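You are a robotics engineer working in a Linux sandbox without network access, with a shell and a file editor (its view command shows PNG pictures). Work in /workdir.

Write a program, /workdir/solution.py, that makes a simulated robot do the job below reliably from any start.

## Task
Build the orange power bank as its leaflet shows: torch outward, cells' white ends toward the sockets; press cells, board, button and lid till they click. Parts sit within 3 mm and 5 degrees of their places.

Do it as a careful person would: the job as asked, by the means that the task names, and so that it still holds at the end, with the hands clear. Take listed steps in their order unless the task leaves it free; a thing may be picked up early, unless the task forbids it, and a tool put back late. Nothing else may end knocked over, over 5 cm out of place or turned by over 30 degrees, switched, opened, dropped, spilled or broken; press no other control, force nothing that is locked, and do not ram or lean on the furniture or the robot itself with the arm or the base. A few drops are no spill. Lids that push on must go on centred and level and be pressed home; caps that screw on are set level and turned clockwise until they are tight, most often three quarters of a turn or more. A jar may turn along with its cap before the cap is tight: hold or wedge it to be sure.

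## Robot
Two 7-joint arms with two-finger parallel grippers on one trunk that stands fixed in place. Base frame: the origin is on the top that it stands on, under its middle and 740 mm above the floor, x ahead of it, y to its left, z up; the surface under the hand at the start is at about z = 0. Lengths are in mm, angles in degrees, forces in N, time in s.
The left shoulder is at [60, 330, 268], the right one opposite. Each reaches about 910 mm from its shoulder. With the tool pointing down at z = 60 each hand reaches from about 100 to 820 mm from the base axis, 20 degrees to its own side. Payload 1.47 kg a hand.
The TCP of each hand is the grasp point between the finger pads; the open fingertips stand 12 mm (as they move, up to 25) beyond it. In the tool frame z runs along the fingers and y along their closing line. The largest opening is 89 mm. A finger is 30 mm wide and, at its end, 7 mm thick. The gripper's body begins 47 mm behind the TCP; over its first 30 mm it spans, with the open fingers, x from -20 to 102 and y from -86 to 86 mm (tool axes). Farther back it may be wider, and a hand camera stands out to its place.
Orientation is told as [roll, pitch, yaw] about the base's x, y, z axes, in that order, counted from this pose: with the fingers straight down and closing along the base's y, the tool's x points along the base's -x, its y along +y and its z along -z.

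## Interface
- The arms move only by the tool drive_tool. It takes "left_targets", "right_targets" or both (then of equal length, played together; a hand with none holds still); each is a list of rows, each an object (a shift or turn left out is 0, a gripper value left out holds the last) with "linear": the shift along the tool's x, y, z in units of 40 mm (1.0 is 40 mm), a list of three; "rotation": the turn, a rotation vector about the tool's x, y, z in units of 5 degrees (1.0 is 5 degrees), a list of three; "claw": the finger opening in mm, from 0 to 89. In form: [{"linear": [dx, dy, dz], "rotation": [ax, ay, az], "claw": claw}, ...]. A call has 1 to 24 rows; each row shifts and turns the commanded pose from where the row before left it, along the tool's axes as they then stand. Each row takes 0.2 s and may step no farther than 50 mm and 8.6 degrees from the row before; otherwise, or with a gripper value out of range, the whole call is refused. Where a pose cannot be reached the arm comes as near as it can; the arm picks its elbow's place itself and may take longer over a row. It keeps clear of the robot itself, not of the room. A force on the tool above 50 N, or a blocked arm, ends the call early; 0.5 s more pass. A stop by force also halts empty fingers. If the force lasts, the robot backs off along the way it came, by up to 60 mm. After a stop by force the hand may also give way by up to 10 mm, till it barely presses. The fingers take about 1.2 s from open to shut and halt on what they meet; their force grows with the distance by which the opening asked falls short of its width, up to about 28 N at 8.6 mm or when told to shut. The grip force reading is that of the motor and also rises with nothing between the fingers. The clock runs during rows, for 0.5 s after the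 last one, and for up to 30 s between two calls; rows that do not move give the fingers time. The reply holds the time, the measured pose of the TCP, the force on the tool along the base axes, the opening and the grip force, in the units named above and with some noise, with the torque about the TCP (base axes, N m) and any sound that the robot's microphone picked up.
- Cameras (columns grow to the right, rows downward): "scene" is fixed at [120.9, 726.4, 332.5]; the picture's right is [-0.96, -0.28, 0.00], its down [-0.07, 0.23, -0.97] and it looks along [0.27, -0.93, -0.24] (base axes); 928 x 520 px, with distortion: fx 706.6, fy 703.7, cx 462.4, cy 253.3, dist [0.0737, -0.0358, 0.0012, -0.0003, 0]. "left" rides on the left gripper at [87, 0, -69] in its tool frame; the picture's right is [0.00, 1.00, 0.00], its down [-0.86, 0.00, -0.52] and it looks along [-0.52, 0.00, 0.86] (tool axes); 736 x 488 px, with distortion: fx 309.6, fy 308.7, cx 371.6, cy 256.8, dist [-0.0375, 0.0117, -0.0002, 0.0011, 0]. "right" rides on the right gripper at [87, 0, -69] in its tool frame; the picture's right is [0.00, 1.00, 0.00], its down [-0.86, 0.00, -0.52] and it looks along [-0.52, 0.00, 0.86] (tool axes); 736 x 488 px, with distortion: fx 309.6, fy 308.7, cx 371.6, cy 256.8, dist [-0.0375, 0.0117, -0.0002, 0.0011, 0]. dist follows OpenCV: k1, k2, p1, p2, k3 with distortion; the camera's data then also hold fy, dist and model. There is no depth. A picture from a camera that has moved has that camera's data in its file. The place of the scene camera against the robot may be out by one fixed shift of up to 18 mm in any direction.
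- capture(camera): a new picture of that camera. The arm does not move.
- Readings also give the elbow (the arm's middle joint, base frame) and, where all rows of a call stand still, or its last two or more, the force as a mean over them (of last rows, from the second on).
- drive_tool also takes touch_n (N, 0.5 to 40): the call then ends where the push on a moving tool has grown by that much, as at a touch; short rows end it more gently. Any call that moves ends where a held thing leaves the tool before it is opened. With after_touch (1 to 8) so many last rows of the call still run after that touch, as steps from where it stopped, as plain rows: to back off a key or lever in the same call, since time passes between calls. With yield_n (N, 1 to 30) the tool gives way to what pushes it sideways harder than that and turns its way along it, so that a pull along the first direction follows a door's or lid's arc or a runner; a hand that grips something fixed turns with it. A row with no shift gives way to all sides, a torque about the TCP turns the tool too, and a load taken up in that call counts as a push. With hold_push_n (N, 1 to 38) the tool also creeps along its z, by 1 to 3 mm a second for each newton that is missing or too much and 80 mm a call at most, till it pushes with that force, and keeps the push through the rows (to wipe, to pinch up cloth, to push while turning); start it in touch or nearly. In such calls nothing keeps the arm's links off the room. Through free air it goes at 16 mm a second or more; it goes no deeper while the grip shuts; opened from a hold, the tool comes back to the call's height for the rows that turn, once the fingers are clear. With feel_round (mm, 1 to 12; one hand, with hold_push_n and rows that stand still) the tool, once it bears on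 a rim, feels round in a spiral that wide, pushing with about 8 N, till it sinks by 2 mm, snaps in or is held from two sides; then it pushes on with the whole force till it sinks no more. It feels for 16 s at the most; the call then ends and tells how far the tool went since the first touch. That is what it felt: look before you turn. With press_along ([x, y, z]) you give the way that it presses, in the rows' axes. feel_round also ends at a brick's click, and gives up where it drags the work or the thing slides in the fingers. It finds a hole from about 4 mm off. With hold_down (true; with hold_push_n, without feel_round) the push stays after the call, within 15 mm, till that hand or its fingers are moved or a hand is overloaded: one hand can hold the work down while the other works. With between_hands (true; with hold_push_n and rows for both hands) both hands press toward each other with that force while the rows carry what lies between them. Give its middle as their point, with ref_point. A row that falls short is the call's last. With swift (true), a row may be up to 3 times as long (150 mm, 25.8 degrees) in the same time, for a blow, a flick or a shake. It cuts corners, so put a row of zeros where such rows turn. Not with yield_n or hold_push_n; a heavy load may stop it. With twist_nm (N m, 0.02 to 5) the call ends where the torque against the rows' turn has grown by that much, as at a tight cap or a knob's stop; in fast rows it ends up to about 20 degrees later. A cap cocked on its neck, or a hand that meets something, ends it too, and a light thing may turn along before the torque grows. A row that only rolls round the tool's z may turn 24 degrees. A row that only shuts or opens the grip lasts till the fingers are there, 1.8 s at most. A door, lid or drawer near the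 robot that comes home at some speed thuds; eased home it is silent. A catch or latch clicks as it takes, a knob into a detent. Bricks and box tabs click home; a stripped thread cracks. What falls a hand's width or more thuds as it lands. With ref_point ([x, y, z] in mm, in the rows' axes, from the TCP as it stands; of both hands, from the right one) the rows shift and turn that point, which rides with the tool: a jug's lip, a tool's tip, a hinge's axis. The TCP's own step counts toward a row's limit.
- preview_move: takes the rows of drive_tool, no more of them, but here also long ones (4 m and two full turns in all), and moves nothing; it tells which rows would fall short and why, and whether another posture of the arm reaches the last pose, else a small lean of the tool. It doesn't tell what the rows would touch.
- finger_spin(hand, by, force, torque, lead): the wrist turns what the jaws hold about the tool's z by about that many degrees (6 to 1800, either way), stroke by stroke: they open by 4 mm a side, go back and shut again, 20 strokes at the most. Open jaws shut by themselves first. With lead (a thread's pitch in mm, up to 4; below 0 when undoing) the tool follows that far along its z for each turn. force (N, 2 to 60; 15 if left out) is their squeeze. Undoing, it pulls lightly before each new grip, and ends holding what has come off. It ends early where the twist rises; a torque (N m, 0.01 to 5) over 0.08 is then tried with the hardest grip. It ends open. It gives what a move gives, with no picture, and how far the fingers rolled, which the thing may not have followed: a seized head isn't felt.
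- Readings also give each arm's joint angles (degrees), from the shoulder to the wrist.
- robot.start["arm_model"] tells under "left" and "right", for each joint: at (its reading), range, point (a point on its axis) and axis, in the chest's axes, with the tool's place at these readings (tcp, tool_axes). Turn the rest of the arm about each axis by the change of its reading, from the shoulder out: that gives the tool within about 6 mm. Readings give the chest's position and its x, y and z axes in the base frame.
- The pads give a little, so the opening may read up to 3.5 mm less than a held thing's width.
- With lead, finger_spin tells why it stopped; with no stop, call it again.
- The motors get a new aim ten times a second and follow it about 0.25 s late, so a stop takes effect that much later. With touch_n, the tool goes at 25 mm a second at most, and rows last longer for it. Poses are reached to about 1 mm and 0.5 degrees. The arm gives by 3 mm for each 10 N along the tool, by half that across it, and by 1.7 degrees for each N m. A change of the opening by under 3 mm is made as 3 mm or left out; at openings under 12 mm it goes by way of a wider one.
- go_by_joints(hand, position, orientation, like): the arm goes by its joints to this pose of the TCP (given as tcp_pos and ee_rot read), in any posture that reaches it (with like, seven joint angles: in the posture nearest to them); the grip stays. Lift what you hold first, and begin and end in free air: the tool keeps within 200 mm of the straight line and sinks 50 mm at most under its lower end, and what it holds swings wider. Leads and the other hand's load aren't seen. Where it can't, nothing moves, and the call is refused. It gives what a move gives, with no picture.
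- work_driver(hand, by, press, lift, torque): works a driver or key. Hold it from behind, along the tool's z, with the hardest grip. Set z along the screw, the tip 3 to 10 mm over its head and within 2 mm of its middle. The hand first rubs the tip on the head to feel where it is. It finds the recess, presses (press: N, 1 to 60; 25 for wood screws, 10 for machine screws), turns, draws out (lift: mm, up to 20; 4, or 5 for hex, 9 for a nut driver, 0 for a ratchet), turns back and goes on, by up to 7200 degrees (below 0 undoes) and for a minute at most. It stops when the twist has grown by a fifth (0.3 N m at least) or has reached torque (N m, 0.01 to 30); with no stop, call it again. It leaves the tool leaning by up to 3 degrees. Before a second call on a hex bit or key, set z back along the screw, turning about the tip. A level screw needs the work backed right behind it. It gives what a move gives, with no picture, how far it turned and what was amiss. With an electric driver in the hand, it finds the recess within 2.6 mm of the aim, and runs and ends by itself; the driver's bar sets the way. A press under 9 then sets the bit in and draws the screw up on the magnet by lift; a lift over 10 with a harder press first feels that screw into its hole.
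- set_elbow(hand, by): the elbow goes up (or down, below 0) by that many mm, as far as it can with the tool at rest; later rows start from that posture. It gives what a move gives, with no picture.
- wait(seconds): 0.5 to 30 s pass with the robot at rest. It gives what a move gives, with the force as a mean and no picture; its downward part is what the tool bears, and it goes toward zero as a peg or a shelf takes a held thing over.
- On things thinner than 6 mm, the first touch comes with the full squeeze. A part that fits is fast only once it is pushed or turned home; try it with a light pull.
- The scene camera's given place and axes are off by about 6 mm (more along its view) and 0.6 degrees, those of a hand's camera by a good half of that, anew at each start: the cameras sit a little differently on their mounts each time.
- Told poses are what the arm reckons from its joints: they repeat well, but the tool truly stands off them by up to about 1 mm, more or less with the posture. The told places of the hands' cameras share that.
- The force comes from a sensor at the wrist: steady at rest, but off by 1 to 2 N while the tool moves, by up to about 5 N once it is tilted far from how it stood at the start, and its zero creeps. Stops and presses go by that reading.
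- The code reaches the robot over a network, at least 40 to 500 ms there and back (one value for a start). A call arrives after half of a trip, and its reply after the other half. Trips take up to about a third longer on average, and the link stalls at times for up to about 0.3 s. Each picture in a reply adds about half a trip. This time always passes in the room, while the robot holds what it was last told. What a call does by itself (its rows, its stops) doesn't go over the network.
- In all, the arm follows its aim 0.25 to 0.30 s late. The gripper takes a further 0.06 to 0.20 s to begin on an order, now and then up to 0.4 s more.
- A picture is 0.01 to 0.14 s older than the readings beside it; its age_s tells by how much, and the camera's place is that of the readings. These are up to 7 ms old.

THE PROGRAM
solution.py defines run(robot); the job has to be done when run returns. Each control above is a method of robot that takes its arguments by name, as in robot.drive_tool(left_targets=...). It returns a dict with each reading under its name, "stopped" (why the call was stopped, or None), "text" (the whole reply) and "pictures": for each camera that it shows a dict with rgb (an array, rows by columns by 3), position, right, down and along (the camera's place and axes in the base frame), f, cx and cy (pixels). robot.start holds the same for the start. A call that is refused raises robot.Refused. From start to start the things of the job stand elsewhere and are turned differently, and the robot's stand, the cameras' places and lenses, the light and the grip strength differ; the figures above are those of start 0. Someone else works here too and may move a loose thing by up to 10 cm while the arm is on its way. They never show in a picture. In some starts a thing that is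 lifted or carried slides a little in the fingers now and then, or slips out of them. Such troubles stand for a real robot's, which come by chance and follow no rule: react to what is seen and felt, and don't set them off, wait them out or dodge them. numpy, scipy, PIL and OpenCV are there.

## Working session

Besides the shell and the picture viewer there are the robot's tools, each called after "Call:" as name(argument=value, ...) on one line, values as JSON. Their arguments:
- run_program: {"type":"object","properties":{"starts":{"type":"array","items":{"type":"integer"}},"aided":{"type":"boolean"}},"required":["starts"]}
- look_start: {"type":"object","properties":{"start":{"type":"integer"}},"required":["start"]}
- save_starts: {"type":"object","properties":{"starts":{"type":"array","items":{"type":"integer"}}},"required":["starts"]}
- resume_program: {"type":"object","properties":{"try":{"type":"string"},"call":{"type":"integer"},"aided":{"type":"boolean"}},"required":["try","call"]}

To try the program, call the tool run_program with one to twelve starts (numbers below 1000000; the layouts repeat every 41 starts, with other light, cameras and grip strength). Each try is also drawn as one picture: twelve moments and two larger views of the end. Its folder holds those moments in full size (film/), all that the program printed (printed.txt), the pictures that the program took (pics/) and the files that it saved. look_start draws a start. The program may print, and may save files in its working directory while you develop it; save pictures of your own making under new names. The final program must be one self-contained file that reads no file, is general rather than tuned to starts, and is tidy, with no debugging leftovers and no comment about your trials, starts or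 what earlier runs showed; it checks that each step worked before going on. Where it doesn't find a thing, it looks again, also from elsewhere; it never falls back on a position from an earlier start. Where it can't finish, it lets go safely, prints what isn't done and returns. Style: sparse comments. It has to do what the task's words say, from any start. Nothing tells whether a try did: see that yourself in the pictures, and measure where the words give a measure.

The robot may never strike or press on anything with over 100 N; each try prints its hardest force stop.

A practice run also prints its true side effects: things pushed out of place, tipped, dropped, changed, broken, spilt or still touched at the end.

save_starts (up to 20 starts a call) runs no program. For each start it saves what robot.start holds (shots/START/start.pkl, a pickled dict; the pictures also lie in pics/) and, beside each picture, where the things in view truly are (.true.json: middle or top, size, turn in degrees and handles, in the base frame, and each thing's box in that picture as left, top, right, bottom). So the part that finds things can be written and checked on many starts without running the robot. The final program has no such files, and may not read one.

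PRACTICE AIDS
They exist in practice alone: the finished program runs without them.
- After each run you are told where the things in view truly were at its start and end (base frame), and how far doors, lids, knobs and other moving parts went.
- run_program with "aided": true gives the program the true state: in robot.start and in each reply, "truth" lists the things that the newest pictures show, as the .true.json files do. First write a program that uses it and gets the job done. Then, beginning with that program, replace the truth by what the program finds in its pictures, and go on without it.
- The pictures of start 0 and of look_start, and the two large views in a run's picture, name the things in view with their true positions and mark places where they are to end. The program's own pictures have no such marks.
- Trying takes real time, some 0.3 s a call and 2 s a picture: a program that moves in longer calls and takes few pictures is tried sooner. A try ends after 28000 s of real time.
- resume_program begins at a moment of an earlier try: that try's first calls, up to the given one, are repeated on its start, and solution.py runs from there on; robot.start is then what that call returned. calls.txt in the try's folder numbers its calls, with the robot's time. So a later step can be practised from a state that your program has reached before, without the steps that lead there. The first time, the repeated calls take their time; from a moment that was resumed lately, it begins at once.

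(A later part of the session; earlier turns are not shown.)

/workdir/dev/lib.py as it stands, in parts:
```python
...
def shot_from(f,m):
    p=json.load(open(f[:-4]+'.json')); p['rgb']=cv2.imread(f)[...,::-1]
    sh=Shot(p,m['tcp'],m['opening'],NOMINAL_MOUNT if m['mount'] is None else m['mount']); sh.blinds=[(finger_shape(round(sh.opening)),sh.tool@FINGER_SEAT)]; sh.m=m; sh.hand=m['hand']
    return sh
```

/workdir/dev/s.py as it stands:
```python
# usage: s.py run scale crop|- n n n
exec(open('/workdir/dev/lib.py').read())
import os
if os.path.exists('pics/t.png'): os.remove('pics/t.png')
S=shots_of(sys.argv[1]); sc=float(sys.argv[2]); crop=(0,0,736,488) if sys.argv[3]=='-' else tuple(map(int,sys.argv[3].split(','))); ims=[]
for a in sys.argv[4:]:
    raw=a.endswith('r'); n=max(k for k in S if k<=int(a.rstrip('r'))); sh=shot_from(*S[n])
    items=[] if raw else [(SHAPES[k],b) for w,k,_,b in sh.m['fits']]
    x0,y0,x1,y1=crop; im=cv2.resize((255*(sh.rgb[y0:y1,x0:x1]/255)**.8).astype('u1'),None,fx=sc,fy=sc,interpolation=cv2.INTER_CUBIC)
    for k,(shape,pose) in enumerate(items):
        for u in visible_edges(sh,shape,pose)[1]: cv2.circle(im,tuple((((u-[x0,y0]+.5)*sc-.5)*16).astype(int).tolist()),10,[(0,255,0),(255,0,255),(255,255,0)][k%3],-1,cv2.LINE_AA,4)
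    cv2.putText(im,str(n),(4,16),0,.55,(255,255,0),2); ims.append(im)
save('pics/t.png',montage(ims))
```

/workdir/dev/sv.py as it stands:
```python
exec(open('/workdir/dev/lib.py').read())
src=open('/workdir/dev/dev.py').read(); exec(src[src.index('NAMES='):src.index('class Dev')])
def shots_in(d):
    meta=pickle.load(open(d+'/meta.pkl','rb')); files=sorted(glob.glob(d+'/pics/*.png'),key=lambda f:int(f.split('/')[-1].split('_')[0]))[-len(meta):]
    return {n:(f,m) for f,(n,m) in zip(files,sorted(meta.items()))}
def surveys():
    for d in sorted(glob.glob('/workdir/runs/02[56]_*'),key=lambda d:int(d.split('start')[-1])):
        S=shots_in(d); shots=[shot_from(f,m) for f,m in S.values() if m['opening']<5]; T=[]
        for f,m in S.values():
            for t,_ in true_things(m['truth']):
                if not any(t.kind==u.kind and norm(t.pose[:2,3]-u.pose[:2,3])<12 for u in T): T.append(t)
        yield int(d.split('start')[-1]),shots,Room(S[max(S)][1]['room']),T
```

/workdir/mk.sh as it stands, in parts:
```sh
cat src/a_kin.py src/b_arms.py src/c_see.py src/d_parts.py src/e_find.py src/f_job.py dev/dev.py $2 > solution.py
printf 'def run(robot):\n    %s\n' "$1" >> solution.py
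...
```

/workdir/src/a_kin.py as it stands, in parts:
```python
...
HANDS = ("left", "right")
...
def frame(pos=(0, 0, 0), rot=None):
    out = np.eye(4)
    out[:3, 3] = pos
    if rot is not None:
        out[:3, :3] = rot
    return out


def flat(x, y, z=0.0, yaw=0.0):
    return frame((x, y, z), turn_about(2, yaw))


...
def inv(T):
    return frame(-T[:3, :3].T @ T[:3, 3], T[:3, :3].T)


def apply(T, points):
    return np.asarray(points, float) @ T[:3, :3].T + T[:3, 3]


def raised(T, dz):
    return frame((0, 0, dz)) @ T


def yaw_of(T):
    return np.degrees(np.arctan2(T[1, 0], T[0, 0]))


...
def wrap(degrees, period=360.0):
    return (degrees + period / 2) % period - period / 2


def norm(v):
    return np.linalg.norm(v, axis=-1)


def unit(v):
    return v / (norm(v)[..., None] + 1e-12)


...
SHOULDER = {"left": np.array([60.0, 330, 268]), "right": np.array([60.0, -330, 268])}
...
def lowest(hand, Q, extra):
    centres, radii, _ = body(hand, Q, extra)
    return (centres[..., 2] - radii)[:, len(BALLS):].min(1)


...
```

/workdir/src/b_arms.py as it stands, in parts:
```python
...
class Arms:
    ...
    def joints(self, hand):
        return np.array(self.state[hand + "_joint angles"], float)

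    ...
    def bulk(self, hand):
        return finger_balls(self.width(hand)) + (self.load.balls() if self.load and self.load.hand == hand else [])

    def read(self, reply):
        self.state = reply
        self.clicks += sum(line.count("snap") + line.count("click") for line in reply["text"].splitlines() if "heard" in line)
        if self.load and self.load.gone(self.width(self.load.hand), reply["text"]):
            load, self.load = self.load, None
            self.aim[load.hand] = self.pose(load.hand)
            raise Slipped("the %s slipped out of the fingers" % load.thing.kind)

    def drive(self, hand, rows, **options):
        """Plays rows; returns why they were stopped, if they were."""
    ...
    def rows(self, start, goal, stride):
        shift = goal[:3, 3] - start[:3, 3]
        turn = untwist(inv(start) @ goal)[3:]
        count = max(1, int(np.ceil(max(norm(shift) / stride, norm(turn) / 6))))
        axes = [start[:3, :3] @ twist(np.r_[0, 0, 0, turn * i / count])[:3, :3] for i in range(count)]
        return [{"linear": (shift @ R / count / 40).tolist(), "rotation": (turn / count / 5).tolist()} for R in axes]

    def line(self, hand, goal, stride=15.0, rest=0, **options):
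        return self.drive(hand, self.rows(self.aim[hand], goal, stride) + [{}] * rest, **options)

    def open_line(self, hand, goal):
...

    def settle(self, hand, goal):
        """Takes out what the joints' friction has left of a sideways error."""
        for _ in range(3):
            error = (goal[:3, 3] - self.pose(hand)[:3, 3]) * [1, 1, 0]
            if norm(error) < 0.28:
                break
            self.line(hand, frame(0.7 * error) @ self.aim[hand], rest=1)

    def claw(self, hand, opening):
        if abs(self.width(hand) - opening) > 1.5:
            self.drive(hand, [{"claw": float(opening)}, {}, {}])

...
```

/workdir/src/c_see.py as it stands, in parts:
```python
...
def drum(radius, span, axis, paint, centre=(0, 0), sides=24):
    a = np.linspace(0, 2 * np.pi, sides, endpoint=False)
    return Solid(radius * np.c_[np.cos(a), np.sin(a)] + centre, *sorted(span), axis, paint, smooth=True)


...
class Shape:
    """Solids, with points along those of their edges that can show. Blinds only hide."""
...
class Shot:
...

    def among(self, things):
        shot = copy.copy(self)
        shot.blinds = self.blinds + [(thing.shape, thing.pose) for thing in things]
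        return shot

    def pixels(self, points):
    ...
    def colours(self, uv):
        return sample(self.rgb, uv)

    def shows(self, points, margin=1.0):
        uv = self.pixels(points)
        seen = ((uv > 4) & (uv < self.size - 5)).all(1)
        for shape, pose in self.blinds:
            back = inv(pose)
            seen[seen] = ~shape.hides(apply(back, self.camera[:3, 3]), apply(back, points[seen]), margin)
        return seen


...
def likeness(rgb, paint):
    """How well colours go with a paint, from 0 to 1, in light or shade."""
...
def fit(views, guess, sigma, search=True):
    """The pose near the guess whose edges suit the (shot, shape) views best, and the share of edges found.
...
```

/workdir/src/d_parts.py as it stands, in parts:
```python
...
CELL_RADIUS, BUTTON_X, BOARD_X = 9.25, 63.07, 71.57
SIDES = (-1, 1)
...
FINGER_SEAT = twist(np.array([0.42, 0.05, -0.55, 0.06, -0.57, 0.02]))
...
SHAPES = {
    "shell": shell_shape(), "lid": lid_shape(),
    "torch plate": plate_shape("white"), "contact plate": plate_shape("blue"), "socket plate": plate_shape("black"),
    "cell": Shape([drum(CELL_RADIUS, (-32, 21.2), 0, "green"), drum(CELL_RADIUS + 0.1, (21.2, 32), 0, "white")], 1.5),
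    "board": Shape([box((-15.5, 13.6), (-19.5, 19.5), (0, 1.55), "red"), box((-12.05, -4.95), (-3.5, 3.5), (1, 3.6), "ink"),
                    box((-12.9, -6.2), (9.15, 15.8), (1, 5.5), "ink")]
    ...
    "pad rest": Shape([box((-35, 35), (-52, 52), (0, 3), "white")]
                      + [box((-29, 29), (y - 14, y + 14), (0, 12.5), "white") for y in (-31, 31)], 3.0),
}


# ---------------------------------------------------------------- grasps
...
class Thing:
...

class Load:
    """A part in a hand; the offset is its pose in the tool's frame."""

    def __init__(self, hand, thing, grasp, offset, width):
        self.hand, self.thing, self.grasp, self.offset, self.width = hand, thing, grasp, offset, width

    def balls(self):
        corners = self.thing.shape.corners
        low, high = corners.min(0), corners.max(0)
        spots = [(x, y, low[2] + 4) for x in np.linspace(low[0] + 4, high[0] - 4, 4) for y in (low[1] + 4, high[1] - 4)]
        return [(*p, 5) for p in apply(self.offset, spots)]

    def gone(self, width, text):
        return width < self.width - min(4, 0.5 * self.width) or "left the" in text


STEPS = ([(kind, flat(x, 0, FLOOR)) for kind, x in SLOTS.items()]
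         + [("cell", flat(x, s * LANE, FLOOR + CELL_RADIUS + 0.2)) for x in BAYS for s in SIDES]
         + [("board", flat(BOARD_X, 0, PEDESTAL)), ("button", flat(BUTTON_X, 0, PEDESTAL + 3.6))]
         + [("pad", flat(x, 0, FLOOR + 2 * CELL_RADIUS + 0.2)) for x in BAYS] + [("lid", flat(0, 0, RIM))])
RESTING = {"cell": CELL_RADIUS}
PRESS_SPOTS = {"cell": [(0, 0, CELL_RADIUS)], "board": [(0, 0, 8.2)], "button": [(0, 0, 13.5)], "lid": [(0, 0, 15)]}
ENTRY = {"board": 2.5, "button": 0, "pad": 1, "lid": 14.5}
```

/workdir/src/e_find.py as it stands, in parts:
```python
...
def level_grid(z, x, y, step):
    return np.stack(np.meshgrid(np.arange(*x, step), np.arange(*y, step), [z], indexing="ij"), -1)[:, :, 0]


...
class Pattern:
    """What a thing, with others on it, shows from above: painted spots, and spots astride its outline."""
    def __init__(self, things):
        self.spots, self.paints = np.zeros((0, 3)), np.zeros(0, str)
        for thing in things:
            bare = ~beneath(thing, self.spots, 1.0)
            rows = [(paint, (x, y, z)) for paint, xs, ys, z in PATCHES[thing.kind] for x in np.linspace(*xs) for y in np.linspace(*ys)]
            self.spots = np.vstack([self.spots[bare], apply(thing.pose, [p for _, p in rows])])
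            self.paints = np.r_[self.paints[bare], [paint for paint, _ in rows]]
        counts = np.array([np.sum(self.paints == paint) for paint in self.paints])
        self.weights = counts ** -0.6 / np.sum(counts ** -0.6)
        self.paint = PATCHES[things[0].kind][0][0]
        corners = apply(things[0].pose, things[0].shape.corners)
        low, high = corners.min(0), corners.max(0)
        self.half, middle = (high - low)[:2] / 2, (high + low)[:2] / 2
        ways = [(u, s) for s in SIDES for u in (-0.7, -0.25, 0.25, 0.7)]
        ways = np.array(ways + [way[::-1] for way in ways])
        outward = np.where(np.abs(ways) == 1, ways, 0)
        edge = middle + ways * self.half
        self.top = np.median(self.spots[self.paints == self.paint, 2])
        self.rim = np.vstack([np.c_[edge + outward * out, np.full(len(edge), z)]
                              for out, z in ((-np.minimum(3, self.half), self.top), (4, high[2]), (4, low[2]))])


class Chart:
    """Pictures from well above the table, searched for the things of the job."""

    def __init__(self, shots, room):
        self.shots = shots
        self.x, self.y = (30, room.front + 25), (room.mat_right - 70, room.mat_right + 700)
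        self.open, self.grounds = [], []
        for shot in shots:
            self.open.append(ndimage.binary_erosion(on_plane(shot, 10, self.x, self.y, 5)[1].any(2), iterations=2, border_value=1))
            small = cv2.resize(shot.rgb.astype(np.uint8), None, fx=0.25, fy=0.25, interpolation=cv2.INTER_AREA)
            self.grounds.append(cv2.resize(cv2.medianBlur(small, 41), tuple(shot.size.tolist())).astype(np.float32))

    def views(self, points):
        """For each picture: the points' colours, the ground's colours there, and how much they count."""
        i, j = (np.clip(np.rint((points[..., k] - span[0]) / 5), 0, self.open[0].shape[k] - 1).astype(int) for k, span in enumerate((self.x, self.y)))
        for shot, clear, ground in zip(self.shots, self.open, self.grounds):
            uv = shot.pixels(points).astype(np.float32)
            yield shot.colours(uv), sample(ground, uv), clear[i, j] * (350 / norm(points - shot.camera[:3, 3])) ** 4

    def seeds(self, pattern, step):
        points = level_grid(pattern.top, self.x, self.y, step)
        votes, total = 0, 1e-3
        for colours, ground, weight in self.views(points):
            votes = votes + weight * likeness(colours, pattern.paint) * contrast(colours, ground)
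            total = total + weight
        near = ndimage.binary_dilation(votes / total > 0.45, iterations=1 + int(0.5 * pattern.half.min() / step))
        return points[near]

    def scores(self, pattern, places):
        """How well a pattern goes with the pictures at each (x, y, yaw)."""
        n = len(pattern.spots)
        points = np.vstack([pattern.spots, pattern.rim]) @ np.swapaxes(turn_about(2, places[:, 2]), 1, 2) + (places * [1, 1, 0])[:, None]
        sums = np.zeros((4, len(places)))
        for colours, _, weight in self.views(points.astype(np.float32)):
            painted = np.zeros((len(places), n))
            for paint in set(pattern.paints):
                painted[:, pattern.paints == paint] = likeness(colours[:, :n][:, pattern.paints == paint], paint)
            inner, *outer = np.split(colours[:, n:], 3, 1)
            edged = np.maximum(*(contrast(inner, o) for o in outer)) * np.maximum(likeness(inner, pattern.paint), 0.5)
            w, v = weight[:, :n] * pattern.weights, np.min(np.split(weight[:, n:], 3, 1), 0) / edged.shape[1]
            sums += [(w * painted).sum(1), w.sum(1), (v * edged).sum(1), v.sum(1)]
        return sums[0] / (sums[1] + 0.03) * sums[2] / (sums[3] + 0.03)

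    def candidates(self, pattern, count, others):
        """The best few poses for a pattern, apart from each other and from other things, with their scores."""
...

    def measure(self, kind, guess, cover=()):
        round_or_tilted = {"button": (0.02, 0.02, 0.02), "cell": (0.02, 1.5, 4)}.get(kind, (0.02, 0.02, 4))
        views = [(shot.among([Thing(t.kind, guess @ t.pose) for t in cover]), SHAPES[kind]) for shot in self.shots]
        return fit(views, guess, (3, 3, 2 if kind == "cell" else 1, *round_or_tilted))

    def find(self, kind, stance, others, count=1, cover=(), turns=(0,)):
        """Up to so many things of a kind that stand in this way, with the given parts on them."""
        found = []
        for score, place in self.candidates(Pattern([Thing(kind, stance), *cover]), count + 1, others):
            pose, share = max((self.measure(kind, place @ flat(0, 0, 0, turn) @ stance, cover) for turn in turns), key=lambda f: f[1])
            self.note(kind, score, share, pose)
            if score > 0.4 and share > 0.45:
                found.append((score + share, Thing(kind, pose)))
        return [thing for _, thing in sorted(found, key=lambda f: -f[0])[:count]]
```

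```bash
cd /workdir && python3 - <<'E'
import re
# ---- arms
s=open('src/b_arms.py').read()
s=s.replace('''        return self.drive(hand, self.rows(self.aim[hand], goal, stride) + [{}] * rest, **options)
''','''        start = self.aim[hand]
        stopped = self.drive(hand, self.rows(start, goal, stride) + [{}] * rest, **options)
        if stopped and "row's line" in self.state["text"]:
            way = unit(goal[:3, 3] - start[:3, 3])
            self.aim[hand] = frame(way * (way @ (self.pose(hand) - start)[:3, 3])) @ start
        return stopped
''')
a=s.index('    def settle('); b=s.index('    def claw(')
s=s[:a]+'''    def stray(self, hand, goal):
        """How far the tool stands beside a goal, along the tool's x and y."""
        return (((self.pose(hand) - goal)[:3, 3] * [1, 1, 0]) @ goal[:3, :3])[:2]

    def rise(self, hand):
        """Lifts a low hand straight up into free air."""
        lack = 45 - lowest(hand, self.joints(hand), self.bulk(hand))[0]
        if lack > 12:
            self.line(hand, raised(self.aim[hand], lack), 6)

'''+s[b:]
open('src/b_arms.py','w').write(s)

# ---- see
s=open('src/c_see.py').read()
s=s.replace('''    def among(self, things):
        shot = copy.copy(self)
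        shot.blinds = self.blinds + [(thing.shape, thing.pose) for thing in things]''','''    def among(self, things, margin=0.25):
        shot = copy.copy(self)
        shot.blinds = self.blinds + [(thing.shape, thing.pose, margin) for thing in things]''')
s=s.replace("def shows(self, points, margin=1.0):","def shows(self, points):").replace("for shape, pose in self.blinds:","for shape, pose, margin in self.blinds:")
open('src/c_see.py','w').write(s)
s=open('dev/lib.py').read()
s=s.replace("sh.tool@FINGER_SEAT)]","sh.tool@FINGER_SEAT,1.0)]")
open('dev/lib.py','w').write(s)

# ---- parts
s=open('src/d_parts.py').read()
s=s.replace('''for y in (-31, 31)], 3.0),
}''','''for y in (-31, 31)], 3.0),
    "arm base": Shape([drum(65, (0, 14), 2, "white"), drum(54, (0, 300), 2, "white")], 50.0),
    "mast": Shape([drum(54, (0, 70), 2, "grey")], 50.0),
}''')
s=s.replace('''class Load:''','''FIXTURES = [Thing("mast", flat(0, 0))] + [Thing("arm base", flat(*SHOULDER[hand][:2])) for hand in HANDS]


class Load:''')
s=s.replace('''RESTING = {"cell": CELL_RADIUS}
PRESS_SPOTS = {"cell": [(0, 0, CELL_RADIUS)], "board": [(0, 0, 8.2)], "button": [(0, 0, 13.5)], "lid": [(0, 0, 15)]}
''','''RESTING = {"cell": CELL_RADIUS}
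RACK = {"torch plate": flat(-38, 0, 4), "contact plate": flat(0, 0, 4), "socket plate": flat(38, 0, 4)}
PRESS_SPOTS = {"cell": [(x, 0, CELL_RADIUS) for x in (0, 12, -12)], "board": [(x, 0, 8.2) for x in (0, -8, 4)],
               "button": [(0, 0, 13.5)] * 2, "lid": [(x, 0, 15) for x in (0, -45, 35)]}
''')
open('src/d_parts.py','w').write(s)

# ---- find
s=open('src/e_find.py').read()
s=s.replace('''(-1, 1, 1)''','''(-1, 1, 1)''')
s=s.replace('''                              for out, z in ((-np.minimum(3, self.half), self.top), (4, high[2]), (4, low[2]))])
''','''                              for out, z in ((-np.minimum(3, self.half), self.top), (4, high[2]), (4, low[2]))])

    def painted(self, colours):
        """How well each spot's colour goes with its paint."""
        out = np.zeros(colours.shape[:-1])
        for paint in set(self.paints):
            out[..., self.paints == paint] = likeness(colours[..., self.paints == paint, :], paint)
        return out

    def match(self, shots, pose):
        points = apply(pose, self.spots)
        weights = np.array([self.weights * shot.shows(points) for shot in shots])
        painted = self.painted(np.array([shot.colours(shot.pixels(points)[None])[0] for shot in shots]))
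        return (weights * painted).sum() / (weights.sum() + 0.03)
''')
s=s.replace('''            painted = np.zeros((len(places), n))
            for paint in set(pattern.paints):
                painted[:, pattern.paints == paint] = likeness(colours[:, :n][:, pattern.paints == paint], paint)
''','''            painted = pattern.painted(colours[:, :n])
''')
s=s.replace('''        self.shots = shots
        self.x, self.y''','''        self.shots, self.room = shots, room
        self.x, self.y''')
s=s.replace('''    def seeds(self''','''    def gap(self):
        """The middle of the largest patch of the table that no picture shows well, if there is one."""
        points = level_grid(10, (70, self.room.front), self.room.mat_right + np.array([-20, 640]), 10)
        blank = sum(weight for _, _, weight in self.views(points)) < 0.25
        for thing in FIXTURES:
            blank &= norm(points[..., :2] - thing.pose[:2, 3]) > 110
        depth = ndimage.distance_transform_edt(blank)
        return points[np.unravel_index(np.argmax(depth), depth.shape)][:2] if depth.max() > 2 else None

    def seeds(self''')
a=s.index('    def measure(')
s=s[:a]+'''    def measure(self, kind, guess, cover=()):
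        sigma = {"button": (3, 3, 1, 0.02, 0.02, 0.02), "cell": (3, 3, 2, 0.02, 1.5, 4)}.get(kind, (3, 3, 0.6, 0.02, 0.02, 3))
        blinds = [Thing(thing.kind, guess @ thing.pose) for thing in cover]
        return fit([(shot.among(blinds), SHAPES[kind]) for shot in self.shots], guess, sigma)

    def find(self, kind, stance, others, count=1, cover=(), turns=(0,), least=0.42):
        """Up to so many things of a kind that stand in this way; cover gives parts that stand on or by it."""
        pattern = Pattern([Thing(kind, stance)] + [Thing(thing.kind, stance @ thing.pose) for thing in cover])
        found = []
        for score, place in self.candidates(pattern, count + 1, others) if count else ():
            pose, share = max((self.measure(kind, place @ flat(0, 0, 0, turn) @ stance, cover) for turn in turns), key=lambda f: f[1])
            self.note("find", kind, score, share, pose)
            if score > least and share > least:
                found.append((score + share, Thing(kind, pose)))
        return [thing for _, thing in sorted(found, key=lambda f: -f[0])[:count]]

    def confirm(self, kind, guess):
        """The thing, if it is about there."""
        pose, share = self.measure(kind, guess)
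        score = self.scores(Pattern([Thing(kind, flat(0, 0, pose[2, 3]))]), np.array([[*pose[:2, 3], yaw_of(pose)]]))[0]
        self.note("confirm", kind, score, share, pose)
        return [Thing(kind, pose)] if score > 0.3 and share > 0.4 else []


def take_stock(chart, fitted, wanted, rests):
    """The shell and the loose parts among those wanted. Brings the rests, kept by their kind, up to date."""
    shells = chart.find("shell", flat(0, 0), FIXTURES, cover=fitted, turns=(0, 180), least=0.6)
    loose = chart.find("lid", flat(0, 0), FIXTURES + shells, wanted["lid"], least=0.5)

    def taken(*kinds):
        return FIXTURES + shells + loose + [rests[kind] for kind in kinds if kind in rests]

    rests.update((thing.kind, thing) for thing in chart.find("cell rest", flat(0, 0), taken(), least=0.7))
    loose += chart.find("cell", flat(0, 0, CELL_RADIUS + 1), taken(), wanted["cell"])
    plates = [kind for kind in RACK if wanted[kind]]
    for kind in [kind for kind in ("contact plate", "socket plate") if kind in plates][:1]:
        beside = [Thing(k, inv(RACK[kind]) @ RACK[k]) for k in plates if k != kind]
        for plate in chart.find(kind, flat(0, 0, 4), taken(), cover=beside):
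            turned = not beside and "plate rest" in rests and rests["plate rest"].pose[:2, 0] @ plate.pose[:2, 0] < 0
            rests["plate rest"] = Thing("plate rest", plate.pose @ flat(0, 0, 0, 180 * turned) @ inv(RACK[kind]))
    for kind in plates if "plate rest" in rests else ():
        loose += chart.confirm(kind, rests["plate rest"].pose @ RACK[kind])
    for board in chart.find("board", flat(0, 0, 13), taken("plate rest"), wanted["board"]):
        rests["board rest"] = Thing("board rest", board.pose @ flat(-0.8, 0, -13))
        loose.append(board)
    loose += chart.find("button", flat(0, 0), taken("plate rest"), wanted["button"])
    for rest in chart.find("pad rest", flat(0, 0), taken("plate rest", "cell rest", "board rest"), min(wanted["pad"], 1), least=0.35):
        rests["pad rest"] = rest
        loose += [pad for s in SIDES for pad in chart.confirm("pad", rest.pose @ flat(0, 31 * s, 13))]
    return shells, loose
'''
open('src/e_find.py','w').write(s)
E
cat > dev/sv1.py <<'E'
exec(open('/workdir/dev/sv.py').read()); exec(open('/workdir/src/e_find.py').read())
sel=list(map(int,sys.argv[1:]))
for s,shots,room,T in surveys():
    if sel and s not in sel: continue
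    t0=time.time(); C=Chart([x.among(FIXTURES) for x in shots],room); o=[]
    def err(k,P):
        t=min([t for t in T if t.kind==k],key=lambda t:norm(t.pose[:2,3]-P[:2,3]),default=None)
        if t is None: return 99,0,0
        return norm(t.pose[:2,3]-P[:2,3]),t.pose[2,3]-P[2,3],wrap(yaw_of(t.pose)-yaw_of(P),{'button':.01,'cell rest':180,'pad rest':180,'pad':180}.get(k,360))
    def note(w,k,sc,share,P):
        if w=='confirm' or k=='contact plate': o.append(k[:3]+' %.2f/%.2f'%(sc,share))
    C.note=note; rests={}
    sh,loose=take_stock(C,[],collections.Counter(k for k,_ in STEPS),rests)
    bad=['%s[%.0f,%.0f,%.0f]'%(t.kind,*e) for t in sh+loose+list(rests.values()) for e in [err(t.kind,t.pose)] if e[0]>2.8 or abs(e[1])>2.8 or abs(e[2])>2.5]
    print(s,'%.0fs'%(time.time()-t0),len(sh),len(loose),len(rests),C.gap(),*o,bad)
E
python3 dev/sv1.py 0 1 2 3 5 6 7 8 9 10 > /tmp/a.txt & python3 dev/sv1.py 45 52 53 54 55 56 57 58 59 60 > /tmp/b.txt; wait; cat /tmp/a.txt /tmp/b.txt
```

```text
0 13s 1 12 4 [510.  99.] con 0.91/0.62 con 0.76/0.52 tor 0.94/0.84 con 0.66/0.66 soc 0.69/0.68 pad 0.92/0.94 pad 0.87/0.90 ['contact plate[1,-3,1]']
1 11s 1 12 4 None con 0.94/0.78 tor 0.97/0.86 con 0.92/0.78 soc 0.96/0.78 pad 0.79/0.74 pad 0.79/0.81 ['cell[1,3,0]']
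2 11s 1 12 4 [500.  92.] con 0.92/0.60 con 0.54/0.26 tor 0.94/0.85 con 0.88/0.60 soc 0.94/0.77 pad 0.84/0.95 pad 0.82/0.87 []
3 11s 1 12 4 [ 450. -130.] con 0.68/0.57 tor 0.97/0.78 con 0.46/0.56 soc 0.92/0.77 pad 0.57/0.84 pad 0.69/0.65 ['socket plate[1,3,-2]', 'pad[4,-1,3]']
5 10s 1 12 4 [ 490. -165.] con 0.85/0.62 tor 0.97/0.76 con 0.83/0.61 soc 0.87/0.80 pad 0.61/0.53 pad 0.64/0.68 ['cell[3,6,0]', 'socket plate[1,3,-0]', 'pad[3,0,4]']
6 11s 1 12 4 [500.  99.] con 0.92/0.67 con 0.58/0.33 tor 0.94/0.85 con 0.86/0.67 soc 0.95/0.80 pad 0.94/0.93 pad 0.85/0.82 ['torch plate[2,-0,-3]']
7 12s 1 12 4 [490.  86.] con 0.93/0.71 con 0.66/0.61 tor 0.95/0.84 con 0.90/0.72 soc 0.65/0.62 pad 0.76/0.87 pad 0.85/0.94 []
8 11s 1 11 4 [500.   -92.58] con 0.90/0.63 tor 0.97/0.83 con 0.90/0.63 soc 0.96/0.77 pad 0.62/0.73 pad 0.66/0.61 []
9 12s 1 12 4 [440.  76.] con 0.90/0.60 con 0.75/0.60 tor 0.93/0.86 con 0.69/0.60 soc 0.89/0.64 pad 0.92/0.93 pad 0.82/0.87 ['cell[1,3,0]']
10 13s 1 12 4 [510.  99.] con 0.92/0.69 con 0.48/0.69 tor 0.94/0.90 con 0.85/0.69 soc 0.89/0.61 pad 0.91/0.91 pad 0.85/0.90 []
45 12s 1 12 4 [500. 105.] con 0.93/0.64 con 0.42/0.59 tor 0.93/0.85 con 0.76/0.64 soc 0.92/0.61 pad 0.94/0.86 pad 0.87/0.83 ['lid[1,0,-179]', 'pad rest[5,-1,-0]']
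52 12s 1 11 4 [500.  99.] con 0.94/0.59 con 0.82/0.59 tor 0.95/0.86 con 0.58/0.68 soc 0.60/0.63 pad 0.80/0.85 pad 0.82/0.92 ['socket plate[4,0,-0]']
53 13s 1 11 4 [500.  99.] con 0.74/0.59 con 0.53/0.24 tor 0.89/0.79 con 0.68/0.59 soc 0.91/0.58 pad 0.56/0.57 pad 0.47/0.38 ['cell[2,3,0]', 'cell[3,-1,0]', 'cell[3,-1,0]', 'torch plate[3,-2,-1]', 'contact plate[3,-2,-0]', 'socket plate[3,-0,-3]', 'button[3,1,0]', 'pad[3,0,1]', 'plate rest[3,-1,-0]', 'board rest[3,0,-0]', 'pad rest[5,-0,1]']
54 12s 1 12 4 [500. 102.] con 0.92/0.80 con 0.52/0.44 tor 0.94/0.79 con 0.93/0.80 soc 0.86/0.78 pad 0.94/0.90 pad 0.86/0.92 ['torch plate[3,-3,-0]', 'contact plate[1,-4,-0]', 'socket plate[1,-5,-0]', 'plate rest[1,-3,-1]']
55 12s 1 12 4 [500.  89.] con 0.65/0.59 con 0.41/0.24 tor 0.97/0.81 con 0.48/0.59 soc 0.82/0.74 pad 0.88/0.89 pad 0.93/0.91 []
56 13s 1 12 4 [500. 112.] con 0.93/0.74 con 0.68/0.74 tor 0.97/0.91 con 0.86/0.74 soc 0.91/0.69 pad 0.68/0.87 pad 0.66/0.82 ['socket plate[2,3,3]']
57 12s 1 12 4 None con 0.92/0.74 tor 0.94/0.85 con 0.88/0.74 soc 0.91/0.98 pad 0.77/0.92 pad 0.69/0.84 ['socket plate[2,3,0]']
58 11s 1 12 4 None con 0.86/0.71 tor 0.97/0.79 con 0.81/0.72 soc 0.95/0.80 pad 0.46/0.58 pad 0.75/0.84 []
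59 12s 1 12 4 [500.  96.] con 0.93/0.47 con 0.84/0.47 tor 0.96/0.83 con 0.73/0.47 soc 0.89/0.69 pad 0.89/0.84 pad 0.48/0.74 []
60 11s 1 11 4 [500.  86.] con 0.93/0.60 con 0.57/0.25 tor 0.97/0.81 con 0.80/0.61 soc 0.94/0.73 pad 0.89/0.61 pad 0.92/0.65 []
```

```bash
cd /workdir && python3 dev/s.py 19 .7 - 419r 423r 433r 454r 458r 447r
```

```text
(no output)
```

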